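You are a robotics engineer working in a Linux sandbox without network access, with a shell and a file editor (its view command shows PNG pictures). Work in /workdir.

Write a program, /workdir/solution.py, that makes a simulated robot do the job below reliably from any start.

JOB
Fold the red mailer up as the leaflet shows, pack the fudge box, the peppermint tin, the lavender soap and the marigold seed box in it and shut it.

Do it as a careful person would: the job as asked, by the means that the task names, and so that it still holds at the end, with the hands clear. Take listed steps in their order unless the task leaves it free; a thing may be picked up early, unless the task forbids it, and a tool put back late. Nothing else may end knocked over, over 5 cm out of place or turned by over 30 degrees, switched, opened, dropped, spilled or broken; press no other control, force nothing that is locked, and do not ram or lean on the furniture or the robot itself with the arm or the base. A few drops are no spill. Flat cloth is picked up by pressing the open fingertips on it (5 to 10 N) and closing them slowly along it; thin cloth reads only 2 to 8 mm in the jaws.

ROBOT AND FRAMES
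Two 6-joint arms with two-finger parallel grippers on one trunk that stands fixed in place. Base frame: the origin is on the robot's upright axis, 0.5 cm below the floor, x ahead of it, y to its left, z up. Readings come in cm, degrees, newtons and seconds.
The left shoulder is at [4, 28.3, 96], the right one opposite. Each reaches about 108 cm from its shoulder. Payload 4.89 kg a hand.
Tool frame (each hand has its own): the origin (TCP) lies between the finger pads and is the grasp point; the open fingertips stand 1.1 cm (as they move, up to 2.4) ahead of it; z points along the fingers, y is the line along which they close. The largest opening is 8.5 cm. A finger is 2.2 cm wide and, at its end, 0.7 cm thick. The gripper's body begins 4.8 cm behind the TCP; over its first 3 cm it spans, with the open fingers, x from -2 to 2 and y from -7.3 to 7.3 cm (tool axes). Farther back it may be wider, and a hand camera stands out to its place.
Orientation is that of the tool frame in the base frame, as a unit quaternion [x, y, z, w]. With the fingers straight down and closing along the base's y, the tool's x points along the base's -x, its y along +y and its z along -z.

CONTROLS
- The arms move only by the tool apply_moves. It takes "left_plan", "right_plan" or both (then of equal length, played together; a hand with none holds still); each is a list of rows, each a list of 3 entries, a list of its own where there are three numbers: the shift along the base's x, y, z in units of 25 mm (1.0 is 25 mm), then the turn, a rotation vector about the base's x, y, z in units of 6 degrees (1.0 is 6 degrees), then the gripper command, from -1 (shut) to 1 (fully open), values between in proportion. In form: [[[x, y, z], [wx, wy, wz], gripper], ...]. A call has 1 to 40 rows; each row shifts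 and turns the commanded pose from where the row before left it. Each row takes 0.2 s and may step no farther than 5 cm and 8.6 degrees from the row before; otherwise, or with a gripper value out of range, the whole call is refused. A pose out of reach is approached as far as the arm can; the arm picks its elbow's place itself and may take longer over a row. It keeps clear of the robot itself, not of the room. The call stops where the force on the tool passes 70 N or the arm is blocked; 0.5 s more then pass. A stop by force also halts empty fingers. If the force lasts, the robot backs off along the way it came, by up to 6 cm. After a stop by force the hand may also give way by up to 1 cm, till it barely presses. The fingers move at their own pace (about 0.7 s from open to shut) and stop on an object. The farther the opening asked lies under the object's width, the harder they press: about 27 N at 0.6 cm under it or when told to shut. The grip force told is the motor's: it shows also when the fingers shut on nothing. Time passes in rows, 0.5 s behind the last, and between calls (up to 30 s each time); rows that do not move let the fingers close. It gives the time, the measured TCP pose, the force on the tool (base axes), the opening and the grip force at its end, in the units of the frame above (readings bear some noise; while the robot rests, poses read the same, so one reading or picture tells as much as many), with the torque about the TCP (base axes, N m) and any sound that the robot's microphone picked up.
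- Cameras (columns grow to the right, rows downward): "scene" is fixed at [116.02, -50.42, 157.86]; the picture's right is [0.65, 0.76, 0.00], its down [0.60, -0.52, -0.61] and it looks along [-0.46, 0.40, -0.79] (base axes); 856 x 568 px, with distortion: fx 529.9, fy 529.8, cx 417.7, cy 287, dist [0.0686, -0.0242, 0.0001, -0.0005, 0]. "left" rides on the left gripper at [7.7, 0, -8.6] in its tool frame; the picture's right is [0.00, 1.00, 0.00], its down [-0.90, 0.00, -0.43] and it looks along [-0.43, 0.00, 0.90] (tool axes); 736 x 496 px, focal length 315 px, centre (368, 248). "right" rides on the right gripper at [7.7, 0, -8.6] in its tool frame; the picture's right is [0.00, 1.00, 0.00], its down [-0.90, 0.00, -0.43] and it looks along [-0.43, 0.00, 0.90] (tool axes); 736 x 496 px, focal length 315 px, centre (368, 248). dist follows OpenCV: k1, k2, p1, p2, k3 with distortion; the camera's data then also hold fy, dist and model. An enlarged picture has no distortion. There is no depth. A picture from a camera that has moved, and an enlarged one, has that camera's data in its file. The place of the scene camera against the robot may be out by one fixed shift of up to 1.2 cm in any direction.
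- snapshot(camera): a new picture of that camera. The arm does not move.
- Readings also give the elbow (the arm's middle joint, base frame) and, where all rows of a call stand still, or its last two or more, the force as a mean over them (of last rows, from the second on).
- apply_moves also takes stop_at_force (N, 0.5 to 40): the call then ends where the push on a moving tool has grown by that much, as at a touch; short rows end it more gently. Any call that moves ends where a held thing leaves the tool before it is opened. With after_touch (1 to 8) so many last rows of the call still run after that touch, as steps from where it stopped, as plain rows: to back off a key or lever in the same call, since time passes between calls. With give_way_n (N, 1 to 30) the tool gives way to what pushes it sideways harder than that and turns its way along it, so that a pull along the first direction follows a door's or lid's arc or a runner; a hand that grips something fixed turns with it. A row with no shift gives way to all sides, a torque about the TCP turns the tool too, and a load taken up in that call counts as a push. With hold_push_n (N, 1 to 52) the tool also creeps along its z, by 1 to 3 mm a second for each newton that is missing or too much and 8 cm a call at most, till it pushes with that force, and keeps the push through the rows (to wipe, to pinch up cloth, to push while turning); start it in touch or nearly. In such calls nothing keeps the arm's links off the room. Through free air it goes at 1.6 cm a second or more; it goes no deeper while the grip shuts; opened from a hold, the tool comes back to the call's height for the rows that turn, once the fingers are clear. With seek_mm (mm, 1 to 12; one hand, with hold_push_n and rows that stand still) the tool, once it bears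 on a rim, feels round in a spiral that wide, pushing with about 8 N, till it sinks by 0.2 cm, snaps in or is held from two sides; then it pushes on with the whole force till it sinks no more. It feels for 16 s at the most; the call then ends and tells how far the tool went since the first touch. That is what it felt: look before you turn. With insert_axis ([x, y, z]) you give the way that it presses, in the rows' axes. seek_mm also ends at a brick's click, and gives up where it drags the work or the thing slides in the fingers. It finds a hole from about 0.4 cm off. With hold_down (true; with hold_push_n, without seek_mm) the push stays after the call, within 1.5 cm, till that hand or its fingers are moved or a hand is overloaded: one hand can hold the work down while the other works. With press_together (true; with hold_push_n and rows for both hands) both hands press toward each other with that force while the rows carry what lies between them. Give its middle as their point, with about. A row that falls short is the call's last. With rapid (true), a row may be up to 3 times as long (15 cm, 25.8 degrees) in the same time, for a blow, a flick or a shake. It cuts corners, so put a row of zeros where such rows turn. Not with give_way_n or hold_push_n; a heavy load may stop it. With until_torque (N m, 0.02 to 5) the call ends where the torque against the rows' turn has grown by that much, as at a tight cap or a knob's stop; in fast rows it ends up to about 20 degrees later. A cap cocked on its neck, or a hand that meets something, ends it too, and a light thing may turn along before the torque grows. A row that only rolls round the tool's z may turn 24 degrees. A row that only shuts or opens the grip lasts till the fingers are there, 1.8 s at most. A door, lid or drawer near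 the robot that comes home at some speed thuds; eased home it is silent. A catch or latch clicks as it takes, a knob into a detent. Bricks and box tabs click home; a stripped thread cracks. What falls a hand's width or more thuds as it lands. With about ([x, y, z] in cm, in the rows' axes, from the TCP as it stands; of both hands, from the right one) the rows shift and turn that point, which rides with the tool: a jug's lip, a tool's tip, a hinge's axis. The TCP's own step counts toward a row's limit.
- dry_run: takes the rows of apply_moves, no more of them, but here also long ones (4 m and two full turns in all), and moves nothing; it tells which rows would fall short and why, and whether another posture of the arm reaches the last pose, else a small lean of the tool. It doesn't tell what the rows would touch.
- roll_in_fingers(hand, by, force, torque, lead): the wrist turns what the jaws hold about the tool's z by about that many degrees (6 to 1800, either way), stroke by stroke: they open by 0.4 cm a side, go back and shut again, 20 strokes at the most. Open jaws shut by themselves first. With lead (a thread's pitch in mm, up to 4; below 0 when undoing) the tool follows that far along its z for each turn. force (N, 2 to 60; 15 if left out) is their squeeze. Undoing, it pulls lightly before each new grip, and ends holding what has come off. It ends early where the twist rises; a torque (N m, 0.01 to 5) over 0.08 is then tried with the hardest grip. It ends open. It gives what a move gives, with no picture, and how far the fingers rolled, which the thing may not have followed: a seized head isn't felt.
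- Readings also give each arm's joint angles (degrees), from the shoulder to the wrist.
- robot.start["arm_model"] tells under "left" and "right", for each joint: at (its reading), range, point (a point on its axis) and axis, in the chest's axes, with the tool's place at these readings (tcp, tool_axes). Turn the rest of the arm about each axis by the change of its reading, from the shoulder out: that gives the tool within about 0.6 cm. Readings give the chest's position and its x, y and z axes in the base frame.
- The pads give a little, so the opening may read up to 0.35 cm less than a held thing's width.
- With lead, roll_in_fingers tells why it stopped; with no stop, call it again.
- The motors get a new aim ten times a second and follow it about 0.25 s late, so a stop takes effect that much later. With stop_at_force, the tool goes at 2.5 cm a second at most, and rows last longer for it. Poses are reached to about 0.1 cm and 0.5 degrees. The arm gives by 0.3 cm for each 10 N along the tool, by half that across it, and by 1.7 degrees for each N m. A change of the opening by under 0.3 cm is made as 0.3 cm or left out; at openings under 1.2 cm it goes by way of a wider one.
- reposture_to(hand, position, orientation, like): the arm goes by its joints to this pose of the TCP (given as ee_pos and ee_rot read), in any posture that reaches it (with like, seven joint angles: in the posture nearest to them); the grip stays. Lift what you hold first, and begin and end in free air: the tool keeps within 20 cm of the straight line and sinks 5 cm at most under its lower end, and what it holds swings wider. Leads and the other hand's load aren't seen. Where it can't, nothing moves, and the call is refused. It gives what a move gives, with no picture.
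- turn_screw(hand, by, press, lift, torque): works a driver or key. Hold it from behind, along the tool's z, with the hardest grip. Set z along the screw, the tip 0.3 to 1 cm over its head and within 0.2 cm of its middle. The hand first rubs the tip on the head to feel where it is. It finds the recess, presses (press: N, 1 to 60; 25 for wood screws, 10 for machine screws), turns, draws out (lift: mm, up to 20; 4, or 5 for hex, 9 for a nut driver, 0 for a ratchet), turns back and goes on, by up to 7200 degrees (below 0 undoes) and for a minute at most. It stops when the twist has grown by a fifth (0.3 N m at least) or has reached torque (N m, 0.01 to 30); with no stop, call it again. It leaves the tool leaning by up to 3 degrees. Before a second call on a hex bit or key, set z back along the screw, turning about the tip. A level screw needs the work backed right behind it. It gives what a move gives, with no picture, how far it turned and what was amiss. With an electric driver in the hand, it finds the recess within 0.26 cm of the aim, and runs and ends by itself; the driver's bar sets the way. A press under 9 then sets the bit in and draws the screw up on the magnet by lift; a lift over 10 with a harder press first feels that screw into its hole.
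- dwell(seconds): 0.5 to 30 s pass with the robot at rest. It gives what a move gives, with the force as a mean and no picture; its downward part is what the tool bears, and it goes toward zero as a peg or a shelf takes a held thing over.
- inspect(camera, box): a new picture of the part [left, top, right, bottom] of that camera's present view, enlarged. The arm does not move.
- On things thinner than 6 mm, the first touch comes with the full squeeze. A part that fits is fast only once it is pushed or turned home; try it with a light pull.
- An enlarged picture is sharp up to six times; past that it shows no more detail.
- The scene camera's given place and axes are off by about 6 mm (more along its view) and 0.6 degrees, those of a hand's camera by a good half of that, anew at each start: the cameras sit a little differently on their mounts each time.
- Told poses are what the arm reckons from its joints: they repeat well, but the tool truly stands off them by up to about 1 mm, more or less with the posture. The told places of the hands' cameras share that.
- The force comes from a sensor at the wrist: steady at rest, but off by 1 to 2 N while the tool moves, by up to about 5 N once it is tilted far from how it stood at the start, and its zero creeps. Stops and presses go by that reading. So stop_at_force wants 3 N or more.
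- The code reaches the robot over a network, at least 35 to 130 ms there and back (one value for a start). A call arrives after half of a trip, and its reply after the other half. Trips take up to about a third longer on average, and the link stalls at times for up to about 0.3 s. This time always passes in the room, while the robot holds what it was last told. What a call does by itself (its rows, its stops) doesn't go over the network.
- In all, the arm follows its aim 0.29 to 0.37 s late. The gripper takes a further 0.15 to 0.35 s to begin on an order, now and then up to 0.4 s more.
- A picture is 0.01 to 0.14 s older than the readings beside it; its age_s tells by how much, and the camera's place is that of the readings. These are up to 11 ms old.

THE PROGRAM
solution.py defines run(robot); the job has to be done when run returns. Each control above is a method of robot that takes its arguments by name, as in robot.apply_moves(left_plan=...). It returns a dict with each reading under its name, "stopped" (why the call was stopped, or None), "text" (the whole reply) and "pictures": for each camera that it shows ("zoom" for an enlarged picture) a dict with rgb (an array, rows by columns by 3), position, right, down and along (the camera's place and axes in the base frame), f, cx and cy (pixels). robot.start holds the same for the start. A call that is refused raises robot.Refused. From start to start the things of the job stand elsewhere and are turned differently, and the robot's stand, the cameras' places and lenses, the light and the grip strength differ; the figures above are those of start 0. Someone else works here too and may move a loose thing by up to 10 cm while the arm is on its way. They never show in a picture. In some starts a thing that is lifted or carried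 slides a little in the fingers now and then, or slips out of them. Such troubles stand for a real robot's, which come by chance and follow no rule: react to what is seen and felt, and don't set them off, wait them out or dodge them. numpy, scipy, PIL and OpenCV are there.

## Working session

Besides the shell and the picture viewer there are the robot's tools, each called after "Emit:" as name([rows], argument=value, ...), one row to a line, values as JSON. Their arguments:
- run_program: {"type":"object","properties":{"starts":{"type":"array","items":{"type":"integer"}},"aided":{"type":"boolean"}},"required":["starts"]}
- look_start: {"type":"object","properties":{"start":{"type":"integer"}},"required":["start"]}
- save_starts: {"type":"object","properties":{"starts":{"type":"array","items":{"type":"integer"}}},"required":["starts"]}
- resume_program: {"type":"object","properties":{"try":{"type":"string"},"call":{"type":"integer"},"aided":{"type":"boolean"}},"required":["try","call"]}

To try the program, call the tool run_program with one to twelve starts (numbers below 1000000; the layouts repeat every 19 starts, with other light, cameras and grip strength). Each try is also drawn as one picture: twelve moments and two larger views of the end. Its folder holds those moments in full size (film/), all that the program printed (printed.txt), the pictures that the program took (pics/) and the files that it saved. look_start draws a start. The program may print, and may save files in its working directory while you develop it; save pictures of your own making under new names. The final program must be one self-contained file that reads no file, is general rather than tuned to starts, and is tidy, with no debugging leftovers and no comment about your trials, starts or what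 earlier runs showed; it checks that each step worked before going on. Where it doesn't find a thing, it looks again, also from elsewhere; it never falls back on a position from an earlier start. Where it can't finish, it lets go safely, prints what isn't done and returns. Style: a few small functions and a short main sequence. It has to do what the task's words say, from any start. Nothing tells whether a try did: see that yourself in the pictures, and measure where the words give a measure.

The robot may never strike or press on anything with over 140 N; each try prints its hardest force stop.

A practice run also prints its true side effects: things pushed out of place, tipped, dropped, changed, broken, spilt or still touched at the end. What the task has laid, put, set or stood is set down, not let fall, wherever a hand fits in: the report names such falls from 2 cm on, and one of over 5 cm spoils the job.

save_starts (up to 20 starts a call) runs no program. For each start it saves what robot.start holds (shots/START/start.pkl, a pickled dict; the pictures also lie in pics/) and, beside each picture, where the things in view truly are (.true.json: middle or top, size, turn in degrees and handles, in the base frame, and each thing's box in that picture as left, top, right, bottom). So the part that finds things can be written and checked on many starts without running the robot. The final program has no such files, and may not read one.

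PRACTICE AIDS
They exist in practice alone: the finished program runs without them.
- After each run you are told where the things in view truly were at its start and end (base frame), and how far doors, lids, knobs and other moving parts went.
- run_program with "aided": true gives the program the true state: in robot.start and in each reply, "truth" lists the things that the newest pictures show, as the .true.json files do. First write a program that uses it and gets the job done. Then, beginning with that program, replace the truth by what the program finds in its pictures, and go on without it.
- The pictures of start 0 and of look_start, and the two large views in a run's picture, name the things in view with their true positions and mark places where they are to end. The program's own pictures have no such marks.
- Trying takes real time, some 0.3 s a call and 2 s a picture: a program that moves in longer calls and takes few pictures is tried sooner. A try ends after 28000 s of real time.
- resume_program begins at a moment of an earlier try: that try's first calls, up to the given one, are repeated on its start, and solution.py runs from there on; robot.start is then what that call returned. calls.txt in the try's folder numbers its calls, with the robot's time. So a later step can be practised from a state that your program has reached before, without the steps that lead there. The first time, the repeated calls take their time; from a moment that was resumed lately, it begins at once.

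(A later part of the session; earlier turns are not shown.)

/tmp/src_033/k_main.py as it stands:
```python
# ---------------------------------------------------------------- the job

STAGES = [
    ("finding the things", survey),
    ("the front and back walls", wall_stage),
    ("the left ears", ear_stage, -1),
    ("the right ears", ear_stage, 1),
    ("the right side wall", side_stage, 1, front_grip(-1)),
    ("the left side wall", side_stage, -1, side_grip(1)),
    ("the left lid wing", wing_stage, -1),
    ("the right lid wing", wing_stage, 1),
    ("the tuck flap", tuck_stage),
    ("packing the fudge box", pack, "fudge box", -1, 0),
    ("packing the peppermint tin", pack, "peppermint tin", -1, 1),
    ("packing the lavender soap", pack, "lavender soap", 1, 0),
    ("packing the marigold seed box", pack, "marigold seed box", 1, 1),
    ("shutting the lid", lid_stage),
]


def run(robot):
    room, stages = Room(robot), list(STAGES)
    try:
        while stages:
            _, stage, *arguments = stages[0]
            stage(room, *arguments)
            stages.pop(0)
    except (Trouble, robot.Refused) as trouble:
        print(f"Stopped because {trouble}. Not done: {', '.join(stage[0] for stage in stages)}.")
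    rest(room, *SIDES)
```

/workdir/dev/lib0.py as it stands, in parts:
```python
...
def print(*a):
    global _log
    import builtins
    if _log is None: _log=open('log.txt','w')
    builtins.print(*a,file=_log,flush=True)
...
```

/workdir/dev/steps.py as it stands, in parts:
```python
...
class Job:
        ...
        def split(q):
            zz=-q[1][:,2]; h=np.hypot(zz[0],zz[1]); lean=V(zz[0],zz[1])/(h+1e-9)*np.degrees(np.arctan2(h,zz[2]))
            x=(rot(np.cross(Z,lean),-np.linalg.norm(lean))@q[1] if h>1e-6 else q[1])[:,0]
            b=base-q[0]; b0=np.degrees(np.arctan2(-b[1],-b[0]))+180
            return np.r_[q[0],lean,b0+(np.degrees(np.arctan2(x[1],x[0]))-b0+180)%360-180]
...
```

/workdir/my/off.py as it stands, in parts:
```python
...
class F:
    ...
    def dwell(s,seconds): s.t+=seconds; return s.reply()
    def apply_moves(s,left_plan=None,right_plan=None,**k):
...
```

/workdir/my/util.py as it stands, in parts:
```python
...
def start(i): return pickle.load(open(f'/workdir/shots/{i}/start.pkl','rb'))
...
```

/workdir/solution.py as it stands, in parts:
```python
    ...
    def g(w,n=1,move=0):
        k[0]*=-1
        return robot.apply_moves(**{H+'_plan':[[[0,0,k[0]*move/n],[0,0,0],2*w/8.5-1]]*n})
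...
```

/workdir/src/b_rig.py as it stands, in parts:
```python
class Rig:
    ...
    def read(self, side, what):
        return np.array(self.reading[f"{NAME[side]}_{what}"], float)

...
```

Emit:
resume_program(try="058_start27", call=448)

```text
start 27: the program ran to its end; ended at 1081 s after 186 calls; force stops 0; side effects: gift fudge is still touched; picture: runs/059_start27/film.png
truly, at the start (base frame, cm): red mailer middle [68.8, -9.1, 75.1], turned 20.0 degrees; fudge box middle [26.8, -10.3, 76.0], turned 65.0 degrees; red mailer inside top [68.6, -8.7, 75.3], turned 20.0 degrees; peppermint tin middle [35.1, 2.4, 75.9], turned -82.0 degrees; lavender soap middle [97.8, -12.0, 76.0], turned 101.0 degrees; marigold seed box middle [90.7, -20.8, 75.8], turned 28.0 degrees; mailer leaflet middle [64.0, 32.9, 88.2], turned -1.0 degrees; red mailer tuck flap middle [59.8, 15.0, 75.1], turned to -0.0 degrees (shut 90.0, open 0.0); red mailer lid middle [62.7, 7.3, 75.1], turned to -0.0 degrees (shut 90.0, open 0.0); red mailer right lid wing middle [72.5, 11.0, 75.1], turned to 0.0 degrees (shut 90.0, open 0.0); red mailer left lid wing middle [52.8, 3.6, 75.1], turned to 0.0 degrees (shut 90.0, open 0.0); red mailer left front ear middle [61.1, -21.2, 75.1], turned to -0.0 degrees (shut 90.0, open 0.0); red mailer back wall middle [65.7, -0.8, 75.1], turned to -0.0 degrees (shut 90.0, open 0.0); red mailer front wall middle [71.9, -17.3, 75.1], turned to 0.0 degrees (shut 90.0, open 0.0); red mailer right back ear middle [76.5, 3.1, 75.1], turned to 0.0 degrees (shut 90.0, open 0.0); red mailer left back ear middle [55.0, -5.0, 75.1], turned to 0.0 degrees (shut 90.0, open 0.0)
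truly, at the end (base frame, cm): red mailer middle [55.5, -4.9, 75.1], turned -44.0 degrees; fudge box middle [26.9, -10.3, 76.0], turned 65.0 degrees; red mailer inside top [55.8, -4.6, 75.3], turned -44.0 degrees; peppermint tin middle [27.9, 7.1, 75.9], turned -58.0 degrees; lavender soap middle [97.8, -12.0, 76.0], turned 101.0 degrees; marigold seed box middle [90.7, -20.8, 75.8], turned 28.0 degrees; red mailer left front ear middle [46.8, -0.9, 78.1], turned to 89.5 degrees (shut 90.0, open 0.0); red mailer left outer wall middle [48.8, 1.6, 78.3], turned to 89.6 degrees (shut 90.0, open 0.0); red mailer front wall middle [51.6, -9.0, 78.2], turned to 90.1 degrees (shut 90.0, open 0.0); red mailer left wall top middle [49.0, 1.3, 81.4], turned to 93.2 degrees (shut 90.0, open 0.0); red mailer left inner wall middle [49.3, 1.1, 78.3], turned to 86.1 degrees (shut 90.0, open 0.0); red mailer left back ear middle [51.2, 3.6, 78.1], turned to 89.5 degrees (shut 90.0, open 0.0); red mailer left lid wing middle [51.9, 3.3, 87.0], turned to 88.1 degrees (shut 90.0, open 0.0); red mailer right front ear middle [59.8, -13.4, 78.1], turned to 89.5 degrees (shut 90.0, open 0.0); red mailer back wall middle [59.4, -0.8, 78.3], turned to 89.7 degrees (shut 90.0, open 0.0); red mailer lid middle [59.5, -0.8, 86.9], turned to -0.1 degrees (shut 90.0, open 0.0)
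truly, parts that move: red mailer tuck flap turns from 90 (shut) to 0 (open) degrees: -0 at the start, -0 to 81.9 on the way, 45.4 at the end; red mailer lid turns from 90 (shut) to 0 (open) degrees: -0 at the start, -1.3 to 8.8 on the way, -0.1 at the end; red mailer right lid wing turns from 90 (shut) to 0 (open) degrees: 0 at the start, 0 to 150.9 on the way, 86 at the end; red mailer left lid wing turns from 90 (shut) to 0 (open) degrees: 0 at the start, 0 to 154.1 on the way, 88.1 at the end; red mailer left front ear turns from 90 (shut) to 0 (open) degrees: -0 at the start, -58.4 to 159.2 on the way, 89.5 at the end; red mailer back wall turns from 90 (shut) to 0 (open) degrees: -0 at the start, -0 to 153 on the way, 89.7 at the end; red mailer front wall turns from 90 (shut) to 0 (open) degrees: 0 at the start, 0 to 155.1 on the way, 90.1 at the end; red mailer right back ear turns from 90 (shut) to 0 (open) degrees: 0 at the start, -48.1 to 148 on the way, 89.5 at the end
4.34 4.40/0 4.40/0 4.40/0 | 4.40/0 4.40/0 4.40/0 | 4.40/0 4.40/0 4.40/0 |
4.30 4.33/1 4.33/0 4.33/1 | 4.33/0 4.33/0 4.33/0 | 4.33/0 4.33/0 4.33/0 |
4.26 4.29/2 4.29/2 4.29/1 | 4.33/0 4.33/1 4.33/1 | 4.33/0 4.33/0 4.33/0 |
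4.22 4.29/1 4.29/1 4.29/2 | 4.29/2 4.29/2 4.29/2 | 4.33/1 4.33/1 4.33/1 |
4.18 4.14/20 4.22/0 4.22/0 | 4.25/0 4.25/0 4.25/0 | 4.25/0 4.25/0 4.25/0 |
4.14 4.22/1 4.22/1 4.22/2 | 4.22/1 4.22/1 4.22/1 | 4.14/1 4.14/2 4.14/1 |
4.10 4.14/2 4.14/2 4.14/2 | 4.14/2 4.14/2 4.14/2 | 4.22/1 4.22/1 4.22/1 |
4.06 4.14/1 4.14/2 4.14/2 | 4.14/2 4.14/2 4.14/2 | 4.14/2 4.14/2 4.14/2 |
3.98 4.14/4 4.14/4 4.14/4 | 4.14/3 4.14/3 4.14/2 | 4.11/4 4.11/3 4.11/3 |
3.90 4.11/4 4.11/4 4.11/4 | 4.11/5 4.11/5 4.11/4 | 4.11/4 4.11/5 4.11/4 |
```

```bash
cd /workdir && cat > /tmp/a.py <<'E'
import glob,re,sys,os
for d in sorted(glob.glob('runs/0[345]?_start*')):
    if int(d[5:8])<39 or not os.path.exists(d+'/trace.txt') or not open(d+'/log.txt').read().startswith('#0'): continue
    C=[l.split() for l in open(d+'/calls.txt')]; snap=[int(c[0]) for c in C if c[-1]=='snapshot']; tm={int(c[0]):float(c[1]) for c in C}
    L=open(d+'/log.txt').read(); ev=[(snap[int(p)-1],n,e) for p,n,e in re.findall(r'sight p(\d+) (\w)(.*)',L) if int(p)<=len(snap)]
    cr=[int(x) for x in re.findall(r'(\d+) \S+ heard: crack',L)]
    T=[l for l in open(d+'/trace.txt')]; out=[]
    sh=max([int(x) for l in T[:14] for x in re.findall(r'g(\d+)',l)],default=0); seq=[]
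    for a,b in zip(T,T[1:]):
        if 'squeeze' not in a.split()[1]: continue
        n=int(a.split()[0]); e=[e for e in ev if e[0]<n][-1]
        if e[1] not in 'fm': continue
        f=lambda l:min(re.findall(r'w([\d.]+)(?: g(\d+))?',l))
        if a.split()[1].endswith('squeeze') and 'wait' in b.split()[1] and (f(a)[1] or f(b)[1] or n in cr):
            seq.append(f"{f(a)[0]}/{f(a)[1] or 0}"+(f">{f(b)[0]}/{f(b)[1]}" if f(a)[0]!=f(b)[0] else '')+f"({tm[n]-tm[n-1]:.1f})"+('C' if n in cr or n+1 in cr else ''))
        if 'squeeze' not in b.split()[1]: out.append(e[1]+','.join(seq)); seq=[]
    if out and sh>30: print(d[6:].replace('start',''),f's{sh}',*out)
E
python3 /tmp/a.py
```

```text
39_2 s70 f3.81/24(1.6)
39_3 s70 f3.84/18(1.2) m4.28/15(1.4) m4.28/16(1.5)
39_4 s58 f4.04/7(1.5) m3.76/7(1.5)
39_5 s68 f4.32/16(1.6)
39_55 s69 f f3.59/4(1.6) m5.74/5(1.6)C m3.74/4(1.6)
39_6 s33 f4.12/12(2.1) f4.09/11(1.9) m4.15/8(1.3)
39_9 s34 f4.09/5(1.5)
43_11 s68 m5.8/19(1.7) m3.88/19(1.7) f4.35/32(1.5) m3.88/25(1.7)
43_2 s70 f3.84/10(2.5) m3.88/10(1.3) m3.88/9(1.5)
43_5 s68 f4.32/10(1.4)
43_55 s76 f3.74/4(1.6) m5.88/4(1.4) m3.81/4(1.6)
43_9 s34 f4.12/3(1.6) f4.09/6(1.5)
54_12 s72 f3.96/6(1.8)C
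54_13 s57 f4.39/13(1.5) m5.98/9(1.5) m4.01/9(1.4)
54_5 s69 f4.32/10(1.3)
54_9 s34 f4.12/3(1.5) f4.03/7(1.3) m3.75/7(1.3)
56_12 s72 f4.37/2(1.4) f4.44/1(1.6),4.12/4(1.4) f4.28/2(1.3),4.16/4(1.6) m5.68/4>5.63/4(1.3) m3.89/2(1.6)
56_19 s82 m4.0/2(1.6) f4.08/6(1.4) m4.03/1(1.5),3.92/4(1.4) m3.68/6(1.6)
56_20 s63 f4.04/7(1.5) f4.04/8(1.6) m6.04/1(1.3),6.0/6(1.6) m3.72/4(1.3)
56_28 s39 f3.63/0(1.6),3.56/9(1.8) f3.63/1(1.4),3.53/5(2.6) f3.56/1(1.6),3.44/9(1.6) m3.81/4(1.4)
56_5 s68 f4.39/1(1.6),4.37/7(1.6) f4.37/6(1.5) m3.8/1(1.5),3.8/10(1.4) m3.8/3(1.5)
58_23 s80 f4.4/4(1.6) m4.2/1(1.4),4.05/1(1.4),4.0/5(1.4) m4.0/3(1.4)
58_29 s41 f4.39/2(1.8),4.32/4(2.2) f4.45/0(1.3),4.39/2(1.5) m5.95/1(1.4),5.92/3(1.3) m3.96/1(1.6),3.93/2(1.3)
58_32 s36 f4.45/1(1.4),4.24/6(1.6) m6.04/0(1.6) m5.32/2>5.28/2(1.4),4.64/2(1.6) m4.64/1(1.6),4.05/1>4.08/1(1.6),4.01/2(1.6)
58_35 s53 m3.85/2(1.6),3.59/5(1.6) f4.03/1(1.4),4.0/1(1.3),3.93/3(1.3) m3.64/1(1.5),3.43/6(1.4)C
58_36 s76 f4.32/1(1.5) f3.96/1(1.5),3.88/3(1.6) m6.04/1(1.5),5.96/2(1.5),5.92/4(1.5) m3.96/2(1.3),3.92/4(1.5)
58_37 s38 m3.85/1(1.7),3.81/2(1.5) f4.37/1(1.5),4.33/3(1.3) m3.85/1(1.3),3.81/2(1.3)
```

```bash
cd /workdir && cat > solution.py <<'E'
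import numpy as np
def run(robot):
    H='right' if robot.start['right_ee_pos'][2]<90 else 'left'
    wide=robot.start[H+'_gripper_width']; w0=min(wide-2.6,5.9)+.4
    def g(w,yaw=0): return robot.apply_moves(**{H+'_plan':[[[0,0,0],[0,0,yaw/6],min(1,2*w/8.5-1)]]})
    def s(r): return f"{r[H+'_gripper_width']:.2f}/{r[H+'_grasp_force']:.0f}"+('C' if 'crack' in r['text'] else '')+('S' if r['stopped'] else '')
    N=[]
    for yaw,jump in ((0,.35),(3,.35),(-4,.35),(3,.45),(-3,.25),(0,.2),(2,.15),(-2,.1),(2,.6),(0,.8)):
        g(wide,yaw); w=w0; out=[]
        while w>2:
            g(wide); r=g(w); F=[robot.dwell(seconds=.5)[H+'_grasp_force'] for _ in range(4)]
            out.append(f'{np.mean(F):.1f}'+('!'+s(r) if r['stopped'] or r[H+'_grasp_force']>5 else ''))
            if np.mean(F)>.5: break
            N+=F; w-=.05
        a=s(r); g(wide); print(yaw,f'{w:.2f}',*out[-3:],a,'jump',jump,s(g(w-jump)),s(robot.dwell(seconds=.5)),s(robot.dwell(seconds=3))); g(wide); w0=w+.2
    print(np.percentile(N,[10,50,75,90,99]))
E
```

```text
(no output)
```

Emit:
resume_program(try="056_start28", call=35)

```text
start 28: the program ran to its end; ended at 788 s after 564 calls; force stops 0; side effects: gift fudge broken; picture: runs/060_start28/film.png
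truly, at the start (base frame, cm): red mailer middle [70.5, -40.2, 74.7], turned -123.0 degrees; fudge box middle [79.7, 3.7, 75.6], turned 54.0 degrees; red mailer inside top [70.8, -40.4, 74.8], turned -123.0 degrees; peppermint tin middle [75.8, -5.4, 75.5], turned -6.0 degrees; lavender soap middle [73.3, -66.4, 75.5], turned -54.0 degrees; marigold seed box middle [71.6, -81.5, 75.4], turned -171.0 degrees; red mailer right front ear middle [56.9, -45.1, 74.7], turned to -0.0 degrees (shut 90.0, open 0.0); red mailer right inner wall middle [59.8, -56.4, 74.7], turned to 0.0 degrees (shut 90.0, open 0.0); red mailer right wall top middle [61.7, -53.6, 74.7], turned to 0.0 degrees (shut 90.0, open 0.0); red mailer right outer wall middle [63.6, -50.7, 74.7], turned to -0.0 degrees (shut 90.0, open 0.0); red mailer front wall middle [63.1, -35.4, 74.7], turned to 0.0 degrees (shut 90.0, open 0.0); red mailer left front ear middle [69.5, -25.9, 74.7], turned to -0.0 degrees (shut 90.0, open 0.0); red mailer right back ear middle [71.4, -54.6, 74.7], turned to 0.0 degrees (shut 90.0, open 0.0)
truly, at the end (base frame, cm): red mailer middle [70.5, -40.2, 74.7], turned -123.0 degrees; fudge box middle [79.5, 4.1, 75.6], turned 54.0 degrees; red mailer inside top [70.8, -40.4, 74.8], turned -123.0 degrees; peppermint tin middle [75.8, -5.4, 75.5], turned -6.0 degrees; lavender soap middle [73.3, -66.4, 75.5], turned -54.0 degrees; marigold seed box middle [71.6, -81.5, 75.4], turned -171.0 degrees; red mailer left inner wall middle [81.1, -24.0, 74.7], turned to 0.0 degrees (shut 90.0, open 0.0); red mailer left wall top middle [79.2, -26.9, 74.7], turned to 0.0 degrees (shut 90.0, open 0.0); red mailer left front ear middle [69.5, -25.9, 74.7], turned to -0.0 degrees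 (shut 90.0, open 0.0); red mailer left outer wall middle [77.3, -29.8, 74.7], turned to -0.0 degrees (shut 90.0, open 0.0); red mailer left back ear middle [84.0, -35.4, 74.7], turned to 0.0 degrees (shut 90.0, open 0.0); red mailer front wall middle [63.1, -35.4, 74.7], turned to 0.0 degrees (shut 90.0, open 0.0)
truly, parts that move: red mailer right front ear turns from 90 (shut) to 0 (open) degrees: -0 at the start, -0 to -0 on the way, -0 at the end; red mailer right inner wall turns from 90 (shut) to 0 (open) degrees: 0 at the start, 0 to 0 on the way, 0 at the end; red mailer right wall top turns from 90 (shut) to 0 (open) degrees: 0 at the start, 0 to 0 on the way, 0 at the end; red mailer right outer wall turns from 90 (shut) to 0 (open) degrees: -0 at the start, -0 to -0 on the way, -0 at the end; red mailer front wall turns from 90 (shut) to 0 (open) degrees: 0 at the start, 0 to 0 on the way, 0 at the end; red mailer left front ear turns from 90 (shut) to 0 (open) degrees: -0 at the start, -0 to -0 on the way, -0 at the end; red mailer right back ear turns from 90 (shut) to 0 (open) degrees: 0 at the start, 0 to 0 on the way, 0 at the end; red mailer left inner wall turns from 90 (shut) to 0 (open) degrees: 0 at the start, 0 to 0 on the way, 0 at the end
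0 4.13 0.1 0.0 2.0 4.19/2 jump 0.35 3.91/10 3.91/9 3.91/9
3 4.13 0.1 0.1 0.6 4.12/0 jump 0.35 3.91/11 3.91/11 3.91/11
-4 3.98 0.3 0.1 1.7 4.03/2 jump 0.35 3.29/29C 3.69/0 3.69/0
3 3.28 0.3 0.1 1.2 3.32/0 jump 0.45 3.13/22 3.13/22 3.13/23
-3 3.28 0.1 0.1 0.8 3.29/1 jump 0.25 3.19/9 3.19/9 3.19/9
0 3.28 0.0 0.0 1.1 3.29/1 jump 0.2 3.19/10 3.19/9 3.19/9
2 3.28 0.1 0.1 1.1 3.29/1 jump 0.15 3.35/0S 3.07/0 3.07/0
-2 2.88 0.1 0.1 1.1 2.91/1 jump 0.1 2.85/1S 2.88/3 2.88/3
2 2.88 0.1 0.1 1.4 2.91/1 jump 0.6 2.57/20 2.57/20 2.57/21
0 2.63 0.0 0.1 0.8 2.67/1 jump 0.8 2.23/26 2.23/26 2.23/26
[0.    0.1   0.1   0.15  0.405]
```

```bash
cd /workdir && ls && wc -l src/* && cat src/h_goods.py
```

```text
dev
my
pics
runs
shots
solution.py
src
start0
  225 src/a_geom.py
   62 src/b_rig.py
   83 src/c_model.py
  186 src/d_vision.py
  112 src/e_things.py
  209 src/f_room.py
  295 src/g_poses.py
  202 src/h_goods.py
  237 src/i_place.py
  141 src/j_fold.py
   62 src/k_main.py
 1814 total
# ---------------------------------------------------------------- handling the goods

class Load(NamedTuple):
    """A good in a hand; the good's frame is the place where it was picked up."""
    side: int
    good: Good
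    grasp: Pose


def may_lie_at(room, name, spot):
    """Whether a spot is on the table, within reach and not taken by another good."""
    return (room.table_gap(spot) > -5 and room.leaflet_gap(spot) > 1
            and min(norm(spot - arm_base(side)) for side in SIDES) < 116
            and all(norm(spot - other.origin) > 3 for other in room.goods.values() if other.name != name))


def sight(room, views, name):
    """Note where the pictures show a good; tells whether they do.  One that is where it was is believed sooner."""
    before, finds = room.goods.get(name), []
    for view in views:
        for doubt, rough, outline in sightings(view, name, room.mailer.origin[2]):
            if doubt < 2.3 and may_lie_at(room, name, rough.origin):
                good, oddness = fit_good(rough, view, outline)
                expected = before is not None and norm(good.origin - before.origin) < 2.5
                finds.append((np.hypot(doubt, oddness) - 0.5 * expected, good))
    doubt, good = min(finds, key=lambda find: find[0], default=(np.inf, None))
    if doubt < 2.15:
        room.goods[name] = good
    return doubt < 2.15


def search(room, name):
    if not any(sight(room, views, name) for views in look_around(room)):
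        raise Trouble(f"the {name} was not found")


def grasp(good, turn=0, skew=0, lean=20):
    """The jaws across a good, in its frame; a hand that leans far takes it by the near end."""
    length, width = good.size[:2] if turn % 180 == 0 else good.size[1::-1]
    point = heading(turn) * (length / 2 - 1.6) * (lean > 20) + (0.45 + 1.1 * sin(lean)) * Z
    return tip(point, tool(heading(turn + skew), lean * heading(turn + skew)), width)


def awkwardness(room, side, poses, name):
    """The cost of coming down on a good, for each of the grasping poses in the base frame."""
    poses = stacked(poses)
    return sum(room.strain(side, pose) + room.crowding(side, pose.opened(np.minimum(poses.w + 2.6, OPEN)), skip=name)
               for pose in (poses, poses.raised(6)))


def best_grasp(room, good, plain):
    """Awkwardness, side and pose of the best grasp; only the plain ones fit into the mailer."""
    turns = (0, 180) if plain or good.size[0] > 7.1 else (0, 90, 180, 270)
    kinds = list(product(turns, [0], [20]) if plain else product(turns, (0, -12, 12, -24, 24), (20, 0, 34, 44, 54)))
    poses, choices = [grasp(good, *kind) for kind in kinds], []
    for side in SIDES:
        costs = awkwardness(room, side, map(good.world, poses), good.name)
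        for cost, pose, (turn, skew, lean) in zip(costs, poses, kinds):
            way = unwound(side, good.world(pose)) - unwound(side, room.rig.aim[side])
            bother = 4 * abs(sin(turn)) + abs(lean - 20) / 10 + norm(way[:3]) / 40 + norm(way[3:]) / 90
            bother += abs(skew) * (2 if good.name in CARTONS else 0.15)
            choices.append((cost + bother, cost, side, pose))
    return min(choices, key=lambda choice: choice[0])[1:]


def squeeze(hand, name, width, slant):
    """Close the jaws, on a carton only till they press; tells whether they found something."""
    wide = hand.aim
    for under in np.arange(-0.45 - slant, 0.7, 0.08) if name in CARTONS else (0.4, 0.8, 1.2):
        hand.go(wide.opened(width - under))
        hand.wait(1)
        if hand.holds(2):
            return True
        hand.go(wide)
    return False


def pick_up(room, name, plain):
    """Take a good, looking once more from just above it; tells whether a hand holds it."""
    before = room.goods[name]
    _, side, pose = best_grasp(room, before, plain)
    rest(room, -side)
    room.hand(side, before).travel(pose.backed(5).raised(5).opened(OPEN))
    if not sight(room, room.look(NAME[side]), name):
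        search(room, name)
        return False
    good = room.goods[name]
    _, best_side, pose = best_grasp(room, good, plain)
    hand = room.hand(side, good)
    if best_side != side or norm(good.origin - before.origin) > 3:
        return False
    hand.travel(pose.raised(4).opened(OPEN))
    slant = 3.5 * abs(pose.R[0, 1] * pose.R[1, 1])  # How much wider a good is when it is taken askew.
    wide = min(OPEN, pose.w + slant + 2.6)
    hand.go(pose.opened(wide), step=0.5, stop_at_force=6)
    if hand.measured.p[2] < pose.p[2] + 0.6 and squeeze(hand, name, pose.w, slant):
        room.rig.load = Load(side, room.goods.pop(name), pose)
        hand.go(hand.aim.raised(1.5), step=0.8)
        return True
    hand.go(hand.aim.opened(wide).raised(6))
    return False


def set_down(room, frame, path, leeway=1.5):
    """Carry the load along a path, lower it to the last pose or till it touches, and let go.

    Tells whether it arrived; a good that has slipped out is taken to lie under the hand.
    """
    side, good, grasp_pose = room.rig.load
    hand = room.hand(side, frame)
    path = [pose.opened(hand.aim.w) for pose in path]
    if hand.holds():
        hand.travel(path[0])
    if hand.holds():
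        hand.go(*path[1:], path[-1].raised(-0.5), step=0.35, stop_at_force=4)
    arrived, seated = hand.holds(), norm(hand.measured.p - path[-1].p) < leeway
    if arrived and not seated:
        hand.go(hand.aim.raised(1), path[0].raised(2), step=1.5)
        raise Trouble(f"the {good.name} met something on its way")
    now = room.rig.aim[side]
    yaw = bearing(now.R[:, 1]) - bearing(grasp_pose.R[:, 1])
    origin = vec(*(now.p - rot(Z, yaw) @ grasp_pose.p)[:2], good.origin[2])
    room.rig.load, room.goods[good.name] = None, Good(good.name, origin, yaw, good.size)
    hand.go(hand.aim.opened(min(OPEN, hand.measured.w + 1)))
    hand.go(hand.aim.raised(3), step=1.5)
    if arrived:
        hand.go(hand.aim._replace(p=path[0].p).raised(2), step=1.5)
    return arrived


def free_spot(room, good, side, pose, zone):
    """A frame on the table, clear of a zone and of the other goods, from which a good is easily taken."""
    spots = map_points(good.origin[2])[::2, ::2][room.table[::2, ::2] > 4]
    spots = spots[spots[:, 0] > 25]
    cost = norm(spots - good.origin) / 8 + shortfall(room.table_gap(spots) - 7) + shortfall(room.leaflet_gap(spots) - 10)
    gap = cKDTree(zone[:, :2]).query(spots[:, :2])[0]
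    cost += 3 * shortfall(gap - 9) + shortfall(gap - 14) / 8 + shortfall(norm(spots - room.work_spot) - 31) / 8
    for other in room.goods.values():
        cost += shortfall(norm(spots - other.origin) - 12)
    nearest = np.argsort(cost)[:400]
    frames = [Frame(spot, bearing(arm_base(side) - spot) + 180 * (pose.R[0, 0] < 0)) for spot in spots[nearest]]
    plain = grasp(good, 180 * (pose.R[0, 0] < 0))
    cost = cost[nearest] + sum(awkwardness(room, side, [frame.world(each) for frame in frames], good.name)
                               for each in (pose, plain.shifted(-3 * plain.R[:, 0] * [1, 1, 0])))
    return frames[cost.argmin()]


def move_aside(room, name, zone):
    """Try once to put a good on a free spot."""
    if pick_up(room, name, plain=False):
        side, good, pose = room.rig.load
        set_down(room, free_spot(room, good, side, pose, zone), [pose.raised(1.5), pose])


def clear_zone(room, zone):
    """Move the goods off these points of the table; tells whether any lay there."""
    tree = cKDTree(zone[:, :2])
    for attempt in range(12):
        in_way = [name for name, good in room.goods.items() if tree.query(good.cloud()[:, :2])[0].min() < 2.5]
        if not in_way:
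            return attempt > 0
        move_aside(room, in_way[0], zone)
    raise Trouble("the goods could not be moved out of the way")


def way_in(good, s):
    """The path of a hand that lays a good on the mailer's left or right stack, tilted away from the side wall."""
    slot = Frame(vec(3.3 * s, 0.5, CARD), -90)
    pose = slot.world(grasp(good)).swung(slot.origin, Y, -10 * s).raised(0.35)
    entry = pose.shifted(-1.1 * Y).raised(WALL_TOP + 1.5)
    return [entry.shifted(-8 * Y), entry, entry.raised(-3), pose.raised(2), pose]


def lies_inside(room, name, side):
    """Look into the mailer for a good's colour."""
    room.hand(side).travel(tip(vec(0, -1, 13), tool(-Y, -12 * Y), OPEN))
    (view,) = room.look(NAME[side])
    mouth = view.silhouette([room.mailer.outward(grid([-8, 8], [-5, 5], [WALL_TOP]))])
    return ndimage.binary_opening(coloured_like(view, name) & mouth, iterations=4).sum() > 800


def pack(room, name, s):
    for _ in range(10):
        good = room.goods[name]
        if (abs(room.mailer.inward(good.origin)[:2]) < [12, 10]).all() and lies_inside(room, name, 1):
            break
        if best_grasp(room, good, plain=True)[0] > 8:
            move_aside(room, name, room.mailer.cloud())
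        elif pick_up(room, name, plain=True):
            hand, path = room.hand(room.rig.load.side), way_in(room.rig.load.good, s)
            if hand.holds():
                hand.travel(path[0].opened(hand.aim.w))
                locate(room)
            if set_down(room, room.mailer, path, leeway=3.6):
                break
            rest(room)
            sight(room, room.look(), name)
    else:
        raise Trouble(f"the {name} could not be packed")
    del room.goods[name]
```

```bash
cd /workdir && cat src/b_rig.py src/f_room.py src/k_main.py
```

```text
class Rig:
    """Moves both arms and keeps the poses they were last told."""

    def __init__(self, robot):
        self.robot, self.reading, self.clicks, self.load = robot, robot.start, 0, None
        self.aim = {side: self.measured(side) for side in SIDES}

    def read(self, side, what):
        return np.array(self.reading[f"{NAME[side]}_{what}"], float)

    def measured(self, side):
        return Pose(self.read(side, "ee_pos"), Rotation.from_quat(self.read(side, "ee_rot")).as_matrix(),
                    min(OPEN, float(self.read(side, "gripper_width"))))

    def take(self, reply):
        self.reading = reply
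        self.clicks += sum(line.count("click") for line in reply["text"].splitlines() if line.startswith("heard"))
        if reply["stopped"]:
            self.stay()

    def stay(self):
        """After a stop, both arms go on from where they are."""
        self.aim = {side: self.measured(side).opened(self.aim[side].w) for side in SIDES}

    def wait(self, seconds):
        self.take(self.robot.dwell(seconds=seconds))

    def arrived(self, side):
        """Whether a hand is where it was told, but for the give of its arm."""
        return norm(self.measured(side).p - self.aim[side].p) < 2.5 + norm(self.read(side, "ft_force")) / 30

    def row(self, side, pose):
        last, self.aim[side] = self.aim[side], pose
        twist = Rotation.from_matrix(pose.R @ last.R.T).as_rotvec(degrees=True)
        return [((pose.p - last.p) / 2.5).tolist(), (twist / 6).tolist(), float(np.clip(2 * pose.w / OPEN - 1, -1, 1))]

    def move(self, paths, step=3.5, turn=8, **options):
        """Move the hands along their paths together; tells whether a touch or a lost load ended the move."""
        todo = {side: subdivide(self.aim[side], paths.get(side, [self.aim[side]]), step, turn) for side in SIDES}
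        moving = list(paths)
        while count := max(map(len, todo.values())):
            todo = {side: poses + poses[-1:] * (count - len(poses)) for side, poses in todo.items()}
            plans = {f"{NAME[side]}_plan": [self.row(side, pose) for pose in todo[side][:40]] for side in moving}
            self.take(self.robot.apply_moves(**plans, **options))
            stop = self.reading["stopped"]
            if not stop and all(map(self.arrived, moving)):
                todo = {side: poses[40:] for side, poses in todo.items()}
                continue
            self.stay()
            slipped = stop and "left the tool" in stop
            if slipped and not self.load:
                # A card that slides out between the pads ends a call too; both hands then go on as planned.
                done, moving = min(int(re.search(r"row (\d+)", stop)[1]), count - 1), SIDES
                todo = {side: subdivide(self.aim[side], [poses[done]], min(step, 0.7), turn) + poses[done + 1:]
                        for side, poses in todo.items()}
            elif slipped or stop and "stop_at_force" in options:
                return True
            else:
                raise Trouble(f"an arm was held up: {stop or 'out of reach'}")
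        return False


# ---------------------------------------------------------------- the room

WORLD = Frame(vec(0, 0), 0)
CAMERAS = ("scene", "left", "right")


class Room:
    """The robot, and what it knows of the table and the things on it."""

    def __init__(self, robot):
        self.rig = Rig(robot)
        self.errors = {camera: np.zeros(6) for camera in CAMERAS}
        self.mailer = self.leaflet = self.table = self.work_spot = None
        self.goods = {}
        self.rests = {side: resting_pose(side, robot.start["pictures"]["scene"]["position"]) for side in SIDES}

    def view(self, camera, reply):
        return View(camera, reply["pictures"][camera], self.errors[camera], self.rig.aim)

    def look(self, *cameras):
        return [self.view(camera, self.rig.robot.snapshot(camera=camera)) for camera in cameras or CAMERAS]

    def hand(self, side, frame=None):
        return Hand(self, side, frame or self.mailer)

    def table_gap(self, points):
        """How far inside the table's edge these points lie."""
        return read_pixels(self.table.T + 50, points[None] - vec(MAP_X[0], MAP_Y[0]))[0] - 50

    def leaflet_gap(self, points):
        local, slope = self.leaflet.inward(points), on_leaflet([0], [1])[0]
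        return norm(local - np.clip(local[..., :1], -21, 21) * X - np.clip(local @ slope, 0, 30)[..., None] * slope)

    def strain(self, side, poses):
        """For each pose, how near it brings the arm to its limits and to the leaflet."""
        centres, radii, spare = arm_balls(side, poses)
        if self.leaflet is None:
            return shortfall(spare - 5)
        return shortfall(spare - 5) + shortfall((self.leaflet_gap(centres) - radii).min(-1) - 4)

    def crowding(self, side, poses, skip=None):
        """For each pose, how near it brings the arm and its load to the other arm and the things."""
        centres, radii, _ = arm_balls(side, poses)
        cost = shortfall(arm_gap({side: poses, -side: self.rig.aim[-side]}) - 3)
        if self.mailer:
            things = [self.mailer] + [good for name, good in self.goods.items() if name != skip]
            tree = cKDTree(np.vstack([thing.cloud() for thing in things]))
            gaps = np.minimum(tree.query(centres, distance_upper_bound=9)[0], centres[..., 2] - self.mailer.origin[2] + 1.5)
            cost += shortfall(gaps - radii - 2).sum(-1)
            if self.rig.load:
                cost += 3 * shortfall(tree.query(poses.p)[0] - 6.5) + shortfall(self.table_gap(poses.p) - 5) / 10
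        return cost


def unwound(side, pose):
    """A pose as place, lean and the camera's bearing, counted so that the wrist doesn't wind up."""
    back = -pose.R[:, 2]
    lean = heading(bearing(back)) * np.degrees(np.arccos(min(back[2], 1)))
    camera = bearing(rot(np.cross(lean, Z)) @ pose.R[:, 0])
    home = bearing(pose.p - arm_base(side)) + 180 - 12 * side
    return np.r_[pose.p, lean, home + wrap(camera - home)]


def route(room, side, goal):
    """The clearest of several ways through free air to a pose."""
    start, end = unwound(side, room.rig.aim[side]), unwound(side, goal)
    ways = []
    for rise, detour in product((-99, 0, 4, 9, 15, 22, 30), (0 * X, 15 * X, -15 * X, 15 * Y, -15 * Y)):
        first, last = start.copy(), end.copy()
        first[2], last[2] = np.maximum([start[2], end[2]], min(start[2], end[2]) + rise if rise else max(start[2], end[2]))
        stops = [start, first, (first + last) / 2 + np.r_[detour, 0, 0, 0, 0], last, end]
        way = [Pose(q[:3], tool(heading(q[6]), q[3:6]), room.rig.aim[side].w if b is first else goal.w)
               for a, b in zip(stops, stops[1:])
               for q in np.linspace(a, b, 1 + int(np.ceil(max(norm((b - a)[:3]) / 3, norm((b - a)[3:]) / 7))))[1:]]
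        ways.append(way + [goal])

    def cost(way):
        poses = stacked(way)
        return len(way) + ((room.strain(side, poses) + room.crowding(side, poses)) ** 2).sum()

    return min(ways, key=cost)


class Hand:
    """One hand, with its poses given in some frame."""

    def __init__(self, room, side, frame):
        self.room, self.rig, self.side, self.frame = room, room.rig, side, frame

    @property
    def aim(self):
        return self.frame.local(self.rig.aim[self.side])

    @property
    def measured(self):
        return self.frame.local(self.rig.measured(self.side))

    @property
    def lag(self):
        return self.measured.p - self.aim.p

    @property
    def force(self):
        return self.rig.read(self.side, "ft_force") @ self.frame.axes

    @property
    def grip(self):
        return self.rig.read(self.side, "grasp_force")

    def holds(self, force=0.8):
        """Whether the jaws press with more than this force; a faint reading is taken several times."""
        readings = [self.grip]
        while len(readings) < 4 and abs(readings[0] - force) < 1.5:
            self.wait(0.5)
            readings.append(self.grip)
        return np.mean(readings) > force

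    def go(self, *path, **options):
        return self.rig.move({self.side: [self.frame.world(pose) for pose in path]}, **options)

    def travel(self, goal):
        """Go through free air, where the hand's true pose also puts right any drift of its aim."""
        self.rig.move({self.side: route(self.room, self.side, self.frame.world(goal))})
        self.wait(0.5)
        self.rig.aim[self.side] = self.rig.measured(self.side).opened(goal.w)

    def approach(self, goal):
        """Travel to a pose near the mailer and, unless the other hand has hold of it, look where it is now."""
        for _ in range(3):
            self.travel(goal)
            if self.rig.aim[-self.side].w < CARD or locate(self.room) < 1.5:
                return
        raise Trouble("the mailer does not stay in its place")

    def wait(self, seconds):
        self.rig.wait(seconds)

    def press(self, pose):
        """Hold the card down at this pose, by the give of the arm."""
        self.approach(pose.raised(4))
        self.go(pose.raised(1.2))
        self.go(pose.raised(-1.3), step=0.7)

    def release(self):
        pose = self.aim
        self.go(pose.raised(1), pose.raised(4).opened(pose.w + 0.6), step=0.8)

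    def expect(self, layers, patience=2):
        """Check that, within so many seconds, the jaws close on these layers of card."""
        for _ in range(patience):
            if abs(self.measured.w - layers * CARD - 0.05) < 0.25:
                return
            self.wait(1)
        raise Trouble(f"the jaws read {self.measured.w} cm on {layers} layers of card")

    def pinch(self, pose):
        """Take the front wall or a finished side wall between the pads."""
        layers, opening = (1, 6) if abs(pose.p[0]) < 7 else (3, 3.5)
        self.approach(pose.backed(6).opened(opening))
        self.go(pose.opened(opening), step=2)
        self.go(pose)
        self.expect(layers)
        self.room.mailer.angles["front"] = 90

    def unpinch(self):
        pose = self.aim.opened(3.5)
        self.go(pose)
        self.go(pose.backed(5))

    def bear(self, pose):
        """Bear down on a wall till it has given way to this pose, and stay there while its crease sets."""
        for _ in range(20):
            way = pose.p - self.measured.p
            self.go(pose.shifted(way * min(1, 2 / norm(way) - 1)))
            self.wait(1)
            if self.measured.p[2] < pose.p[2] + 0.1:
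                break
        self.wait(2)


def lookout(side, x, y, camera, lean):
    """A pose high over the table."""
    return Pose(vec(x, -side * y, 114), tool(heading(-side * camera), lean * heading(-side * camera)), OPEN)


def resting_pose(side, eye):
    """The lookout for an idle hand that hides the least of the table from the scene camera."""
    rays = grid(range(35, 100, 4), range(-30, 25, 4), [75]) - eye
    return min((lookout(side, *at) for at in ((52, 44, 105, 15), (38, 46, 120, 15), (60, 56, 95, 20))),
               key=lambda pose: round(hides(side, pose, eye, rays).mean(), 1))


def rest(room, *sides):
    """Send hands to their resting poses, the higher one first."""
    for side in sorted(sides or SIDES, key=lambda side: -room.rig.aim[side].p[2]):
        if norm(room.rig.aim[side].p - room.rests[side].p) > 1:
            room.hand(side, WORLD).travel(room.rests[side])


def look_around(room):
    """Pictures from one pair of lookouts after another."""
    rest(room)
    yield room.look()
    for at in ((68, 24, 160, 0), (42, 52, 205, 0), (38, 20, 180, -10)):
        for side in SIDES:
            room.hand(side, WORLD).travel(lookout(side, *at))
        yield room.look()


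# ---------------------------------------------------------------- the job

def stages():
    """Title, action and, for each crease that is checked after it, the usual and the least angle."""
    walls = {"back": (87, 60), "front": (87, 57)}
    yield "finding the things", survey, {}
    yield "the front wall", front_stage, {"front": (90, 66)}
    yield "the back wall", back_stage, walls
    for s in (-1, 1):
        ears = {("back ear", s): (84, 57), ("front ear", s): (84, 57)}
        yield f"the {NAME[s]} ears", partial(ear_stage, s=s), {**ears, **walls}
    for s in SIDES:
        yield f"raising the {NAME[s]} side", partial(raise_stage, s=s), {("outer", s): (48, 36)}
    for s in SIDES:
        yield f"locking the {NAME[s]} side", partial(roll_stage, s=s), {}
    for s in SIDES:
        yield f"the {NAME[s]} lid wing", partial(wing_stage, s=s), {("wing", s): (87, 66)}
    yield "the tuck flap", partial(lid_stage, stroke=fold_tuck), {"tuck": (45, 24)}
    for name, s in zip(GOODS, (-1, -1, 1, 1)):
        yield f"packing the {name}", partial(pack, name=name, s=s), {}
    yield "shutting the lid", shut, {"tuck": (90, 0), "lid": (90, 81)}


def let_go(room):
    """Put back what a hand carries, and take the hands off the mailer."""
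    if load := room.rig.load:
        set_down(room, load.good, [load.grasp.raised(1.5), load.grasp])
    for hand in sorted((room.hand(side, WORLD) for side in SIDES), key=lambda hand: hand.grip):
        if hand.aim.p[2] < 105:
            pose = hand.measured.opened(min(OPEN, hand.measured.w + 2))
            hand.go(pose)
            hand.go(pose.backed(6), step=2)
    rest(room)


def carry_out(room, action, folds):
    """Do a stage, and do it again if it did not work; gives what was wrong at the last try, if anything."""
    wrong = None
    for _ in range(4):
        try:
            if wrong:
                let_go(room)
                measure(room, {name: room.mailer.angles.get(name, 0) for name in folds})
            action(room)
            rest(room)
            measure(room, {name: usual for name, (usual, _) in folds.items()})
            if all(room.mailer.angles[name] >= least for name, (_, least) in folds.items()):
                return None
            wrong = "a fold did not stay"
        except (Trouble, room.rig.robot.Refused) as trouble:
            wrong = trouble
    return wrong


def run(robot):
    room, todo = Room(robot), list(stages())
    for done, (_, action, folds) in enumerate(todo):
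        if wrong := carry_out(room, action, folds):
            print(f"Stopped because {wrong}. Not done: {', '.join(title for title, _, _ in todo[done:])}.")
            with suppress(Trouble, robot.Refused):
                let_go(room)
            return
```

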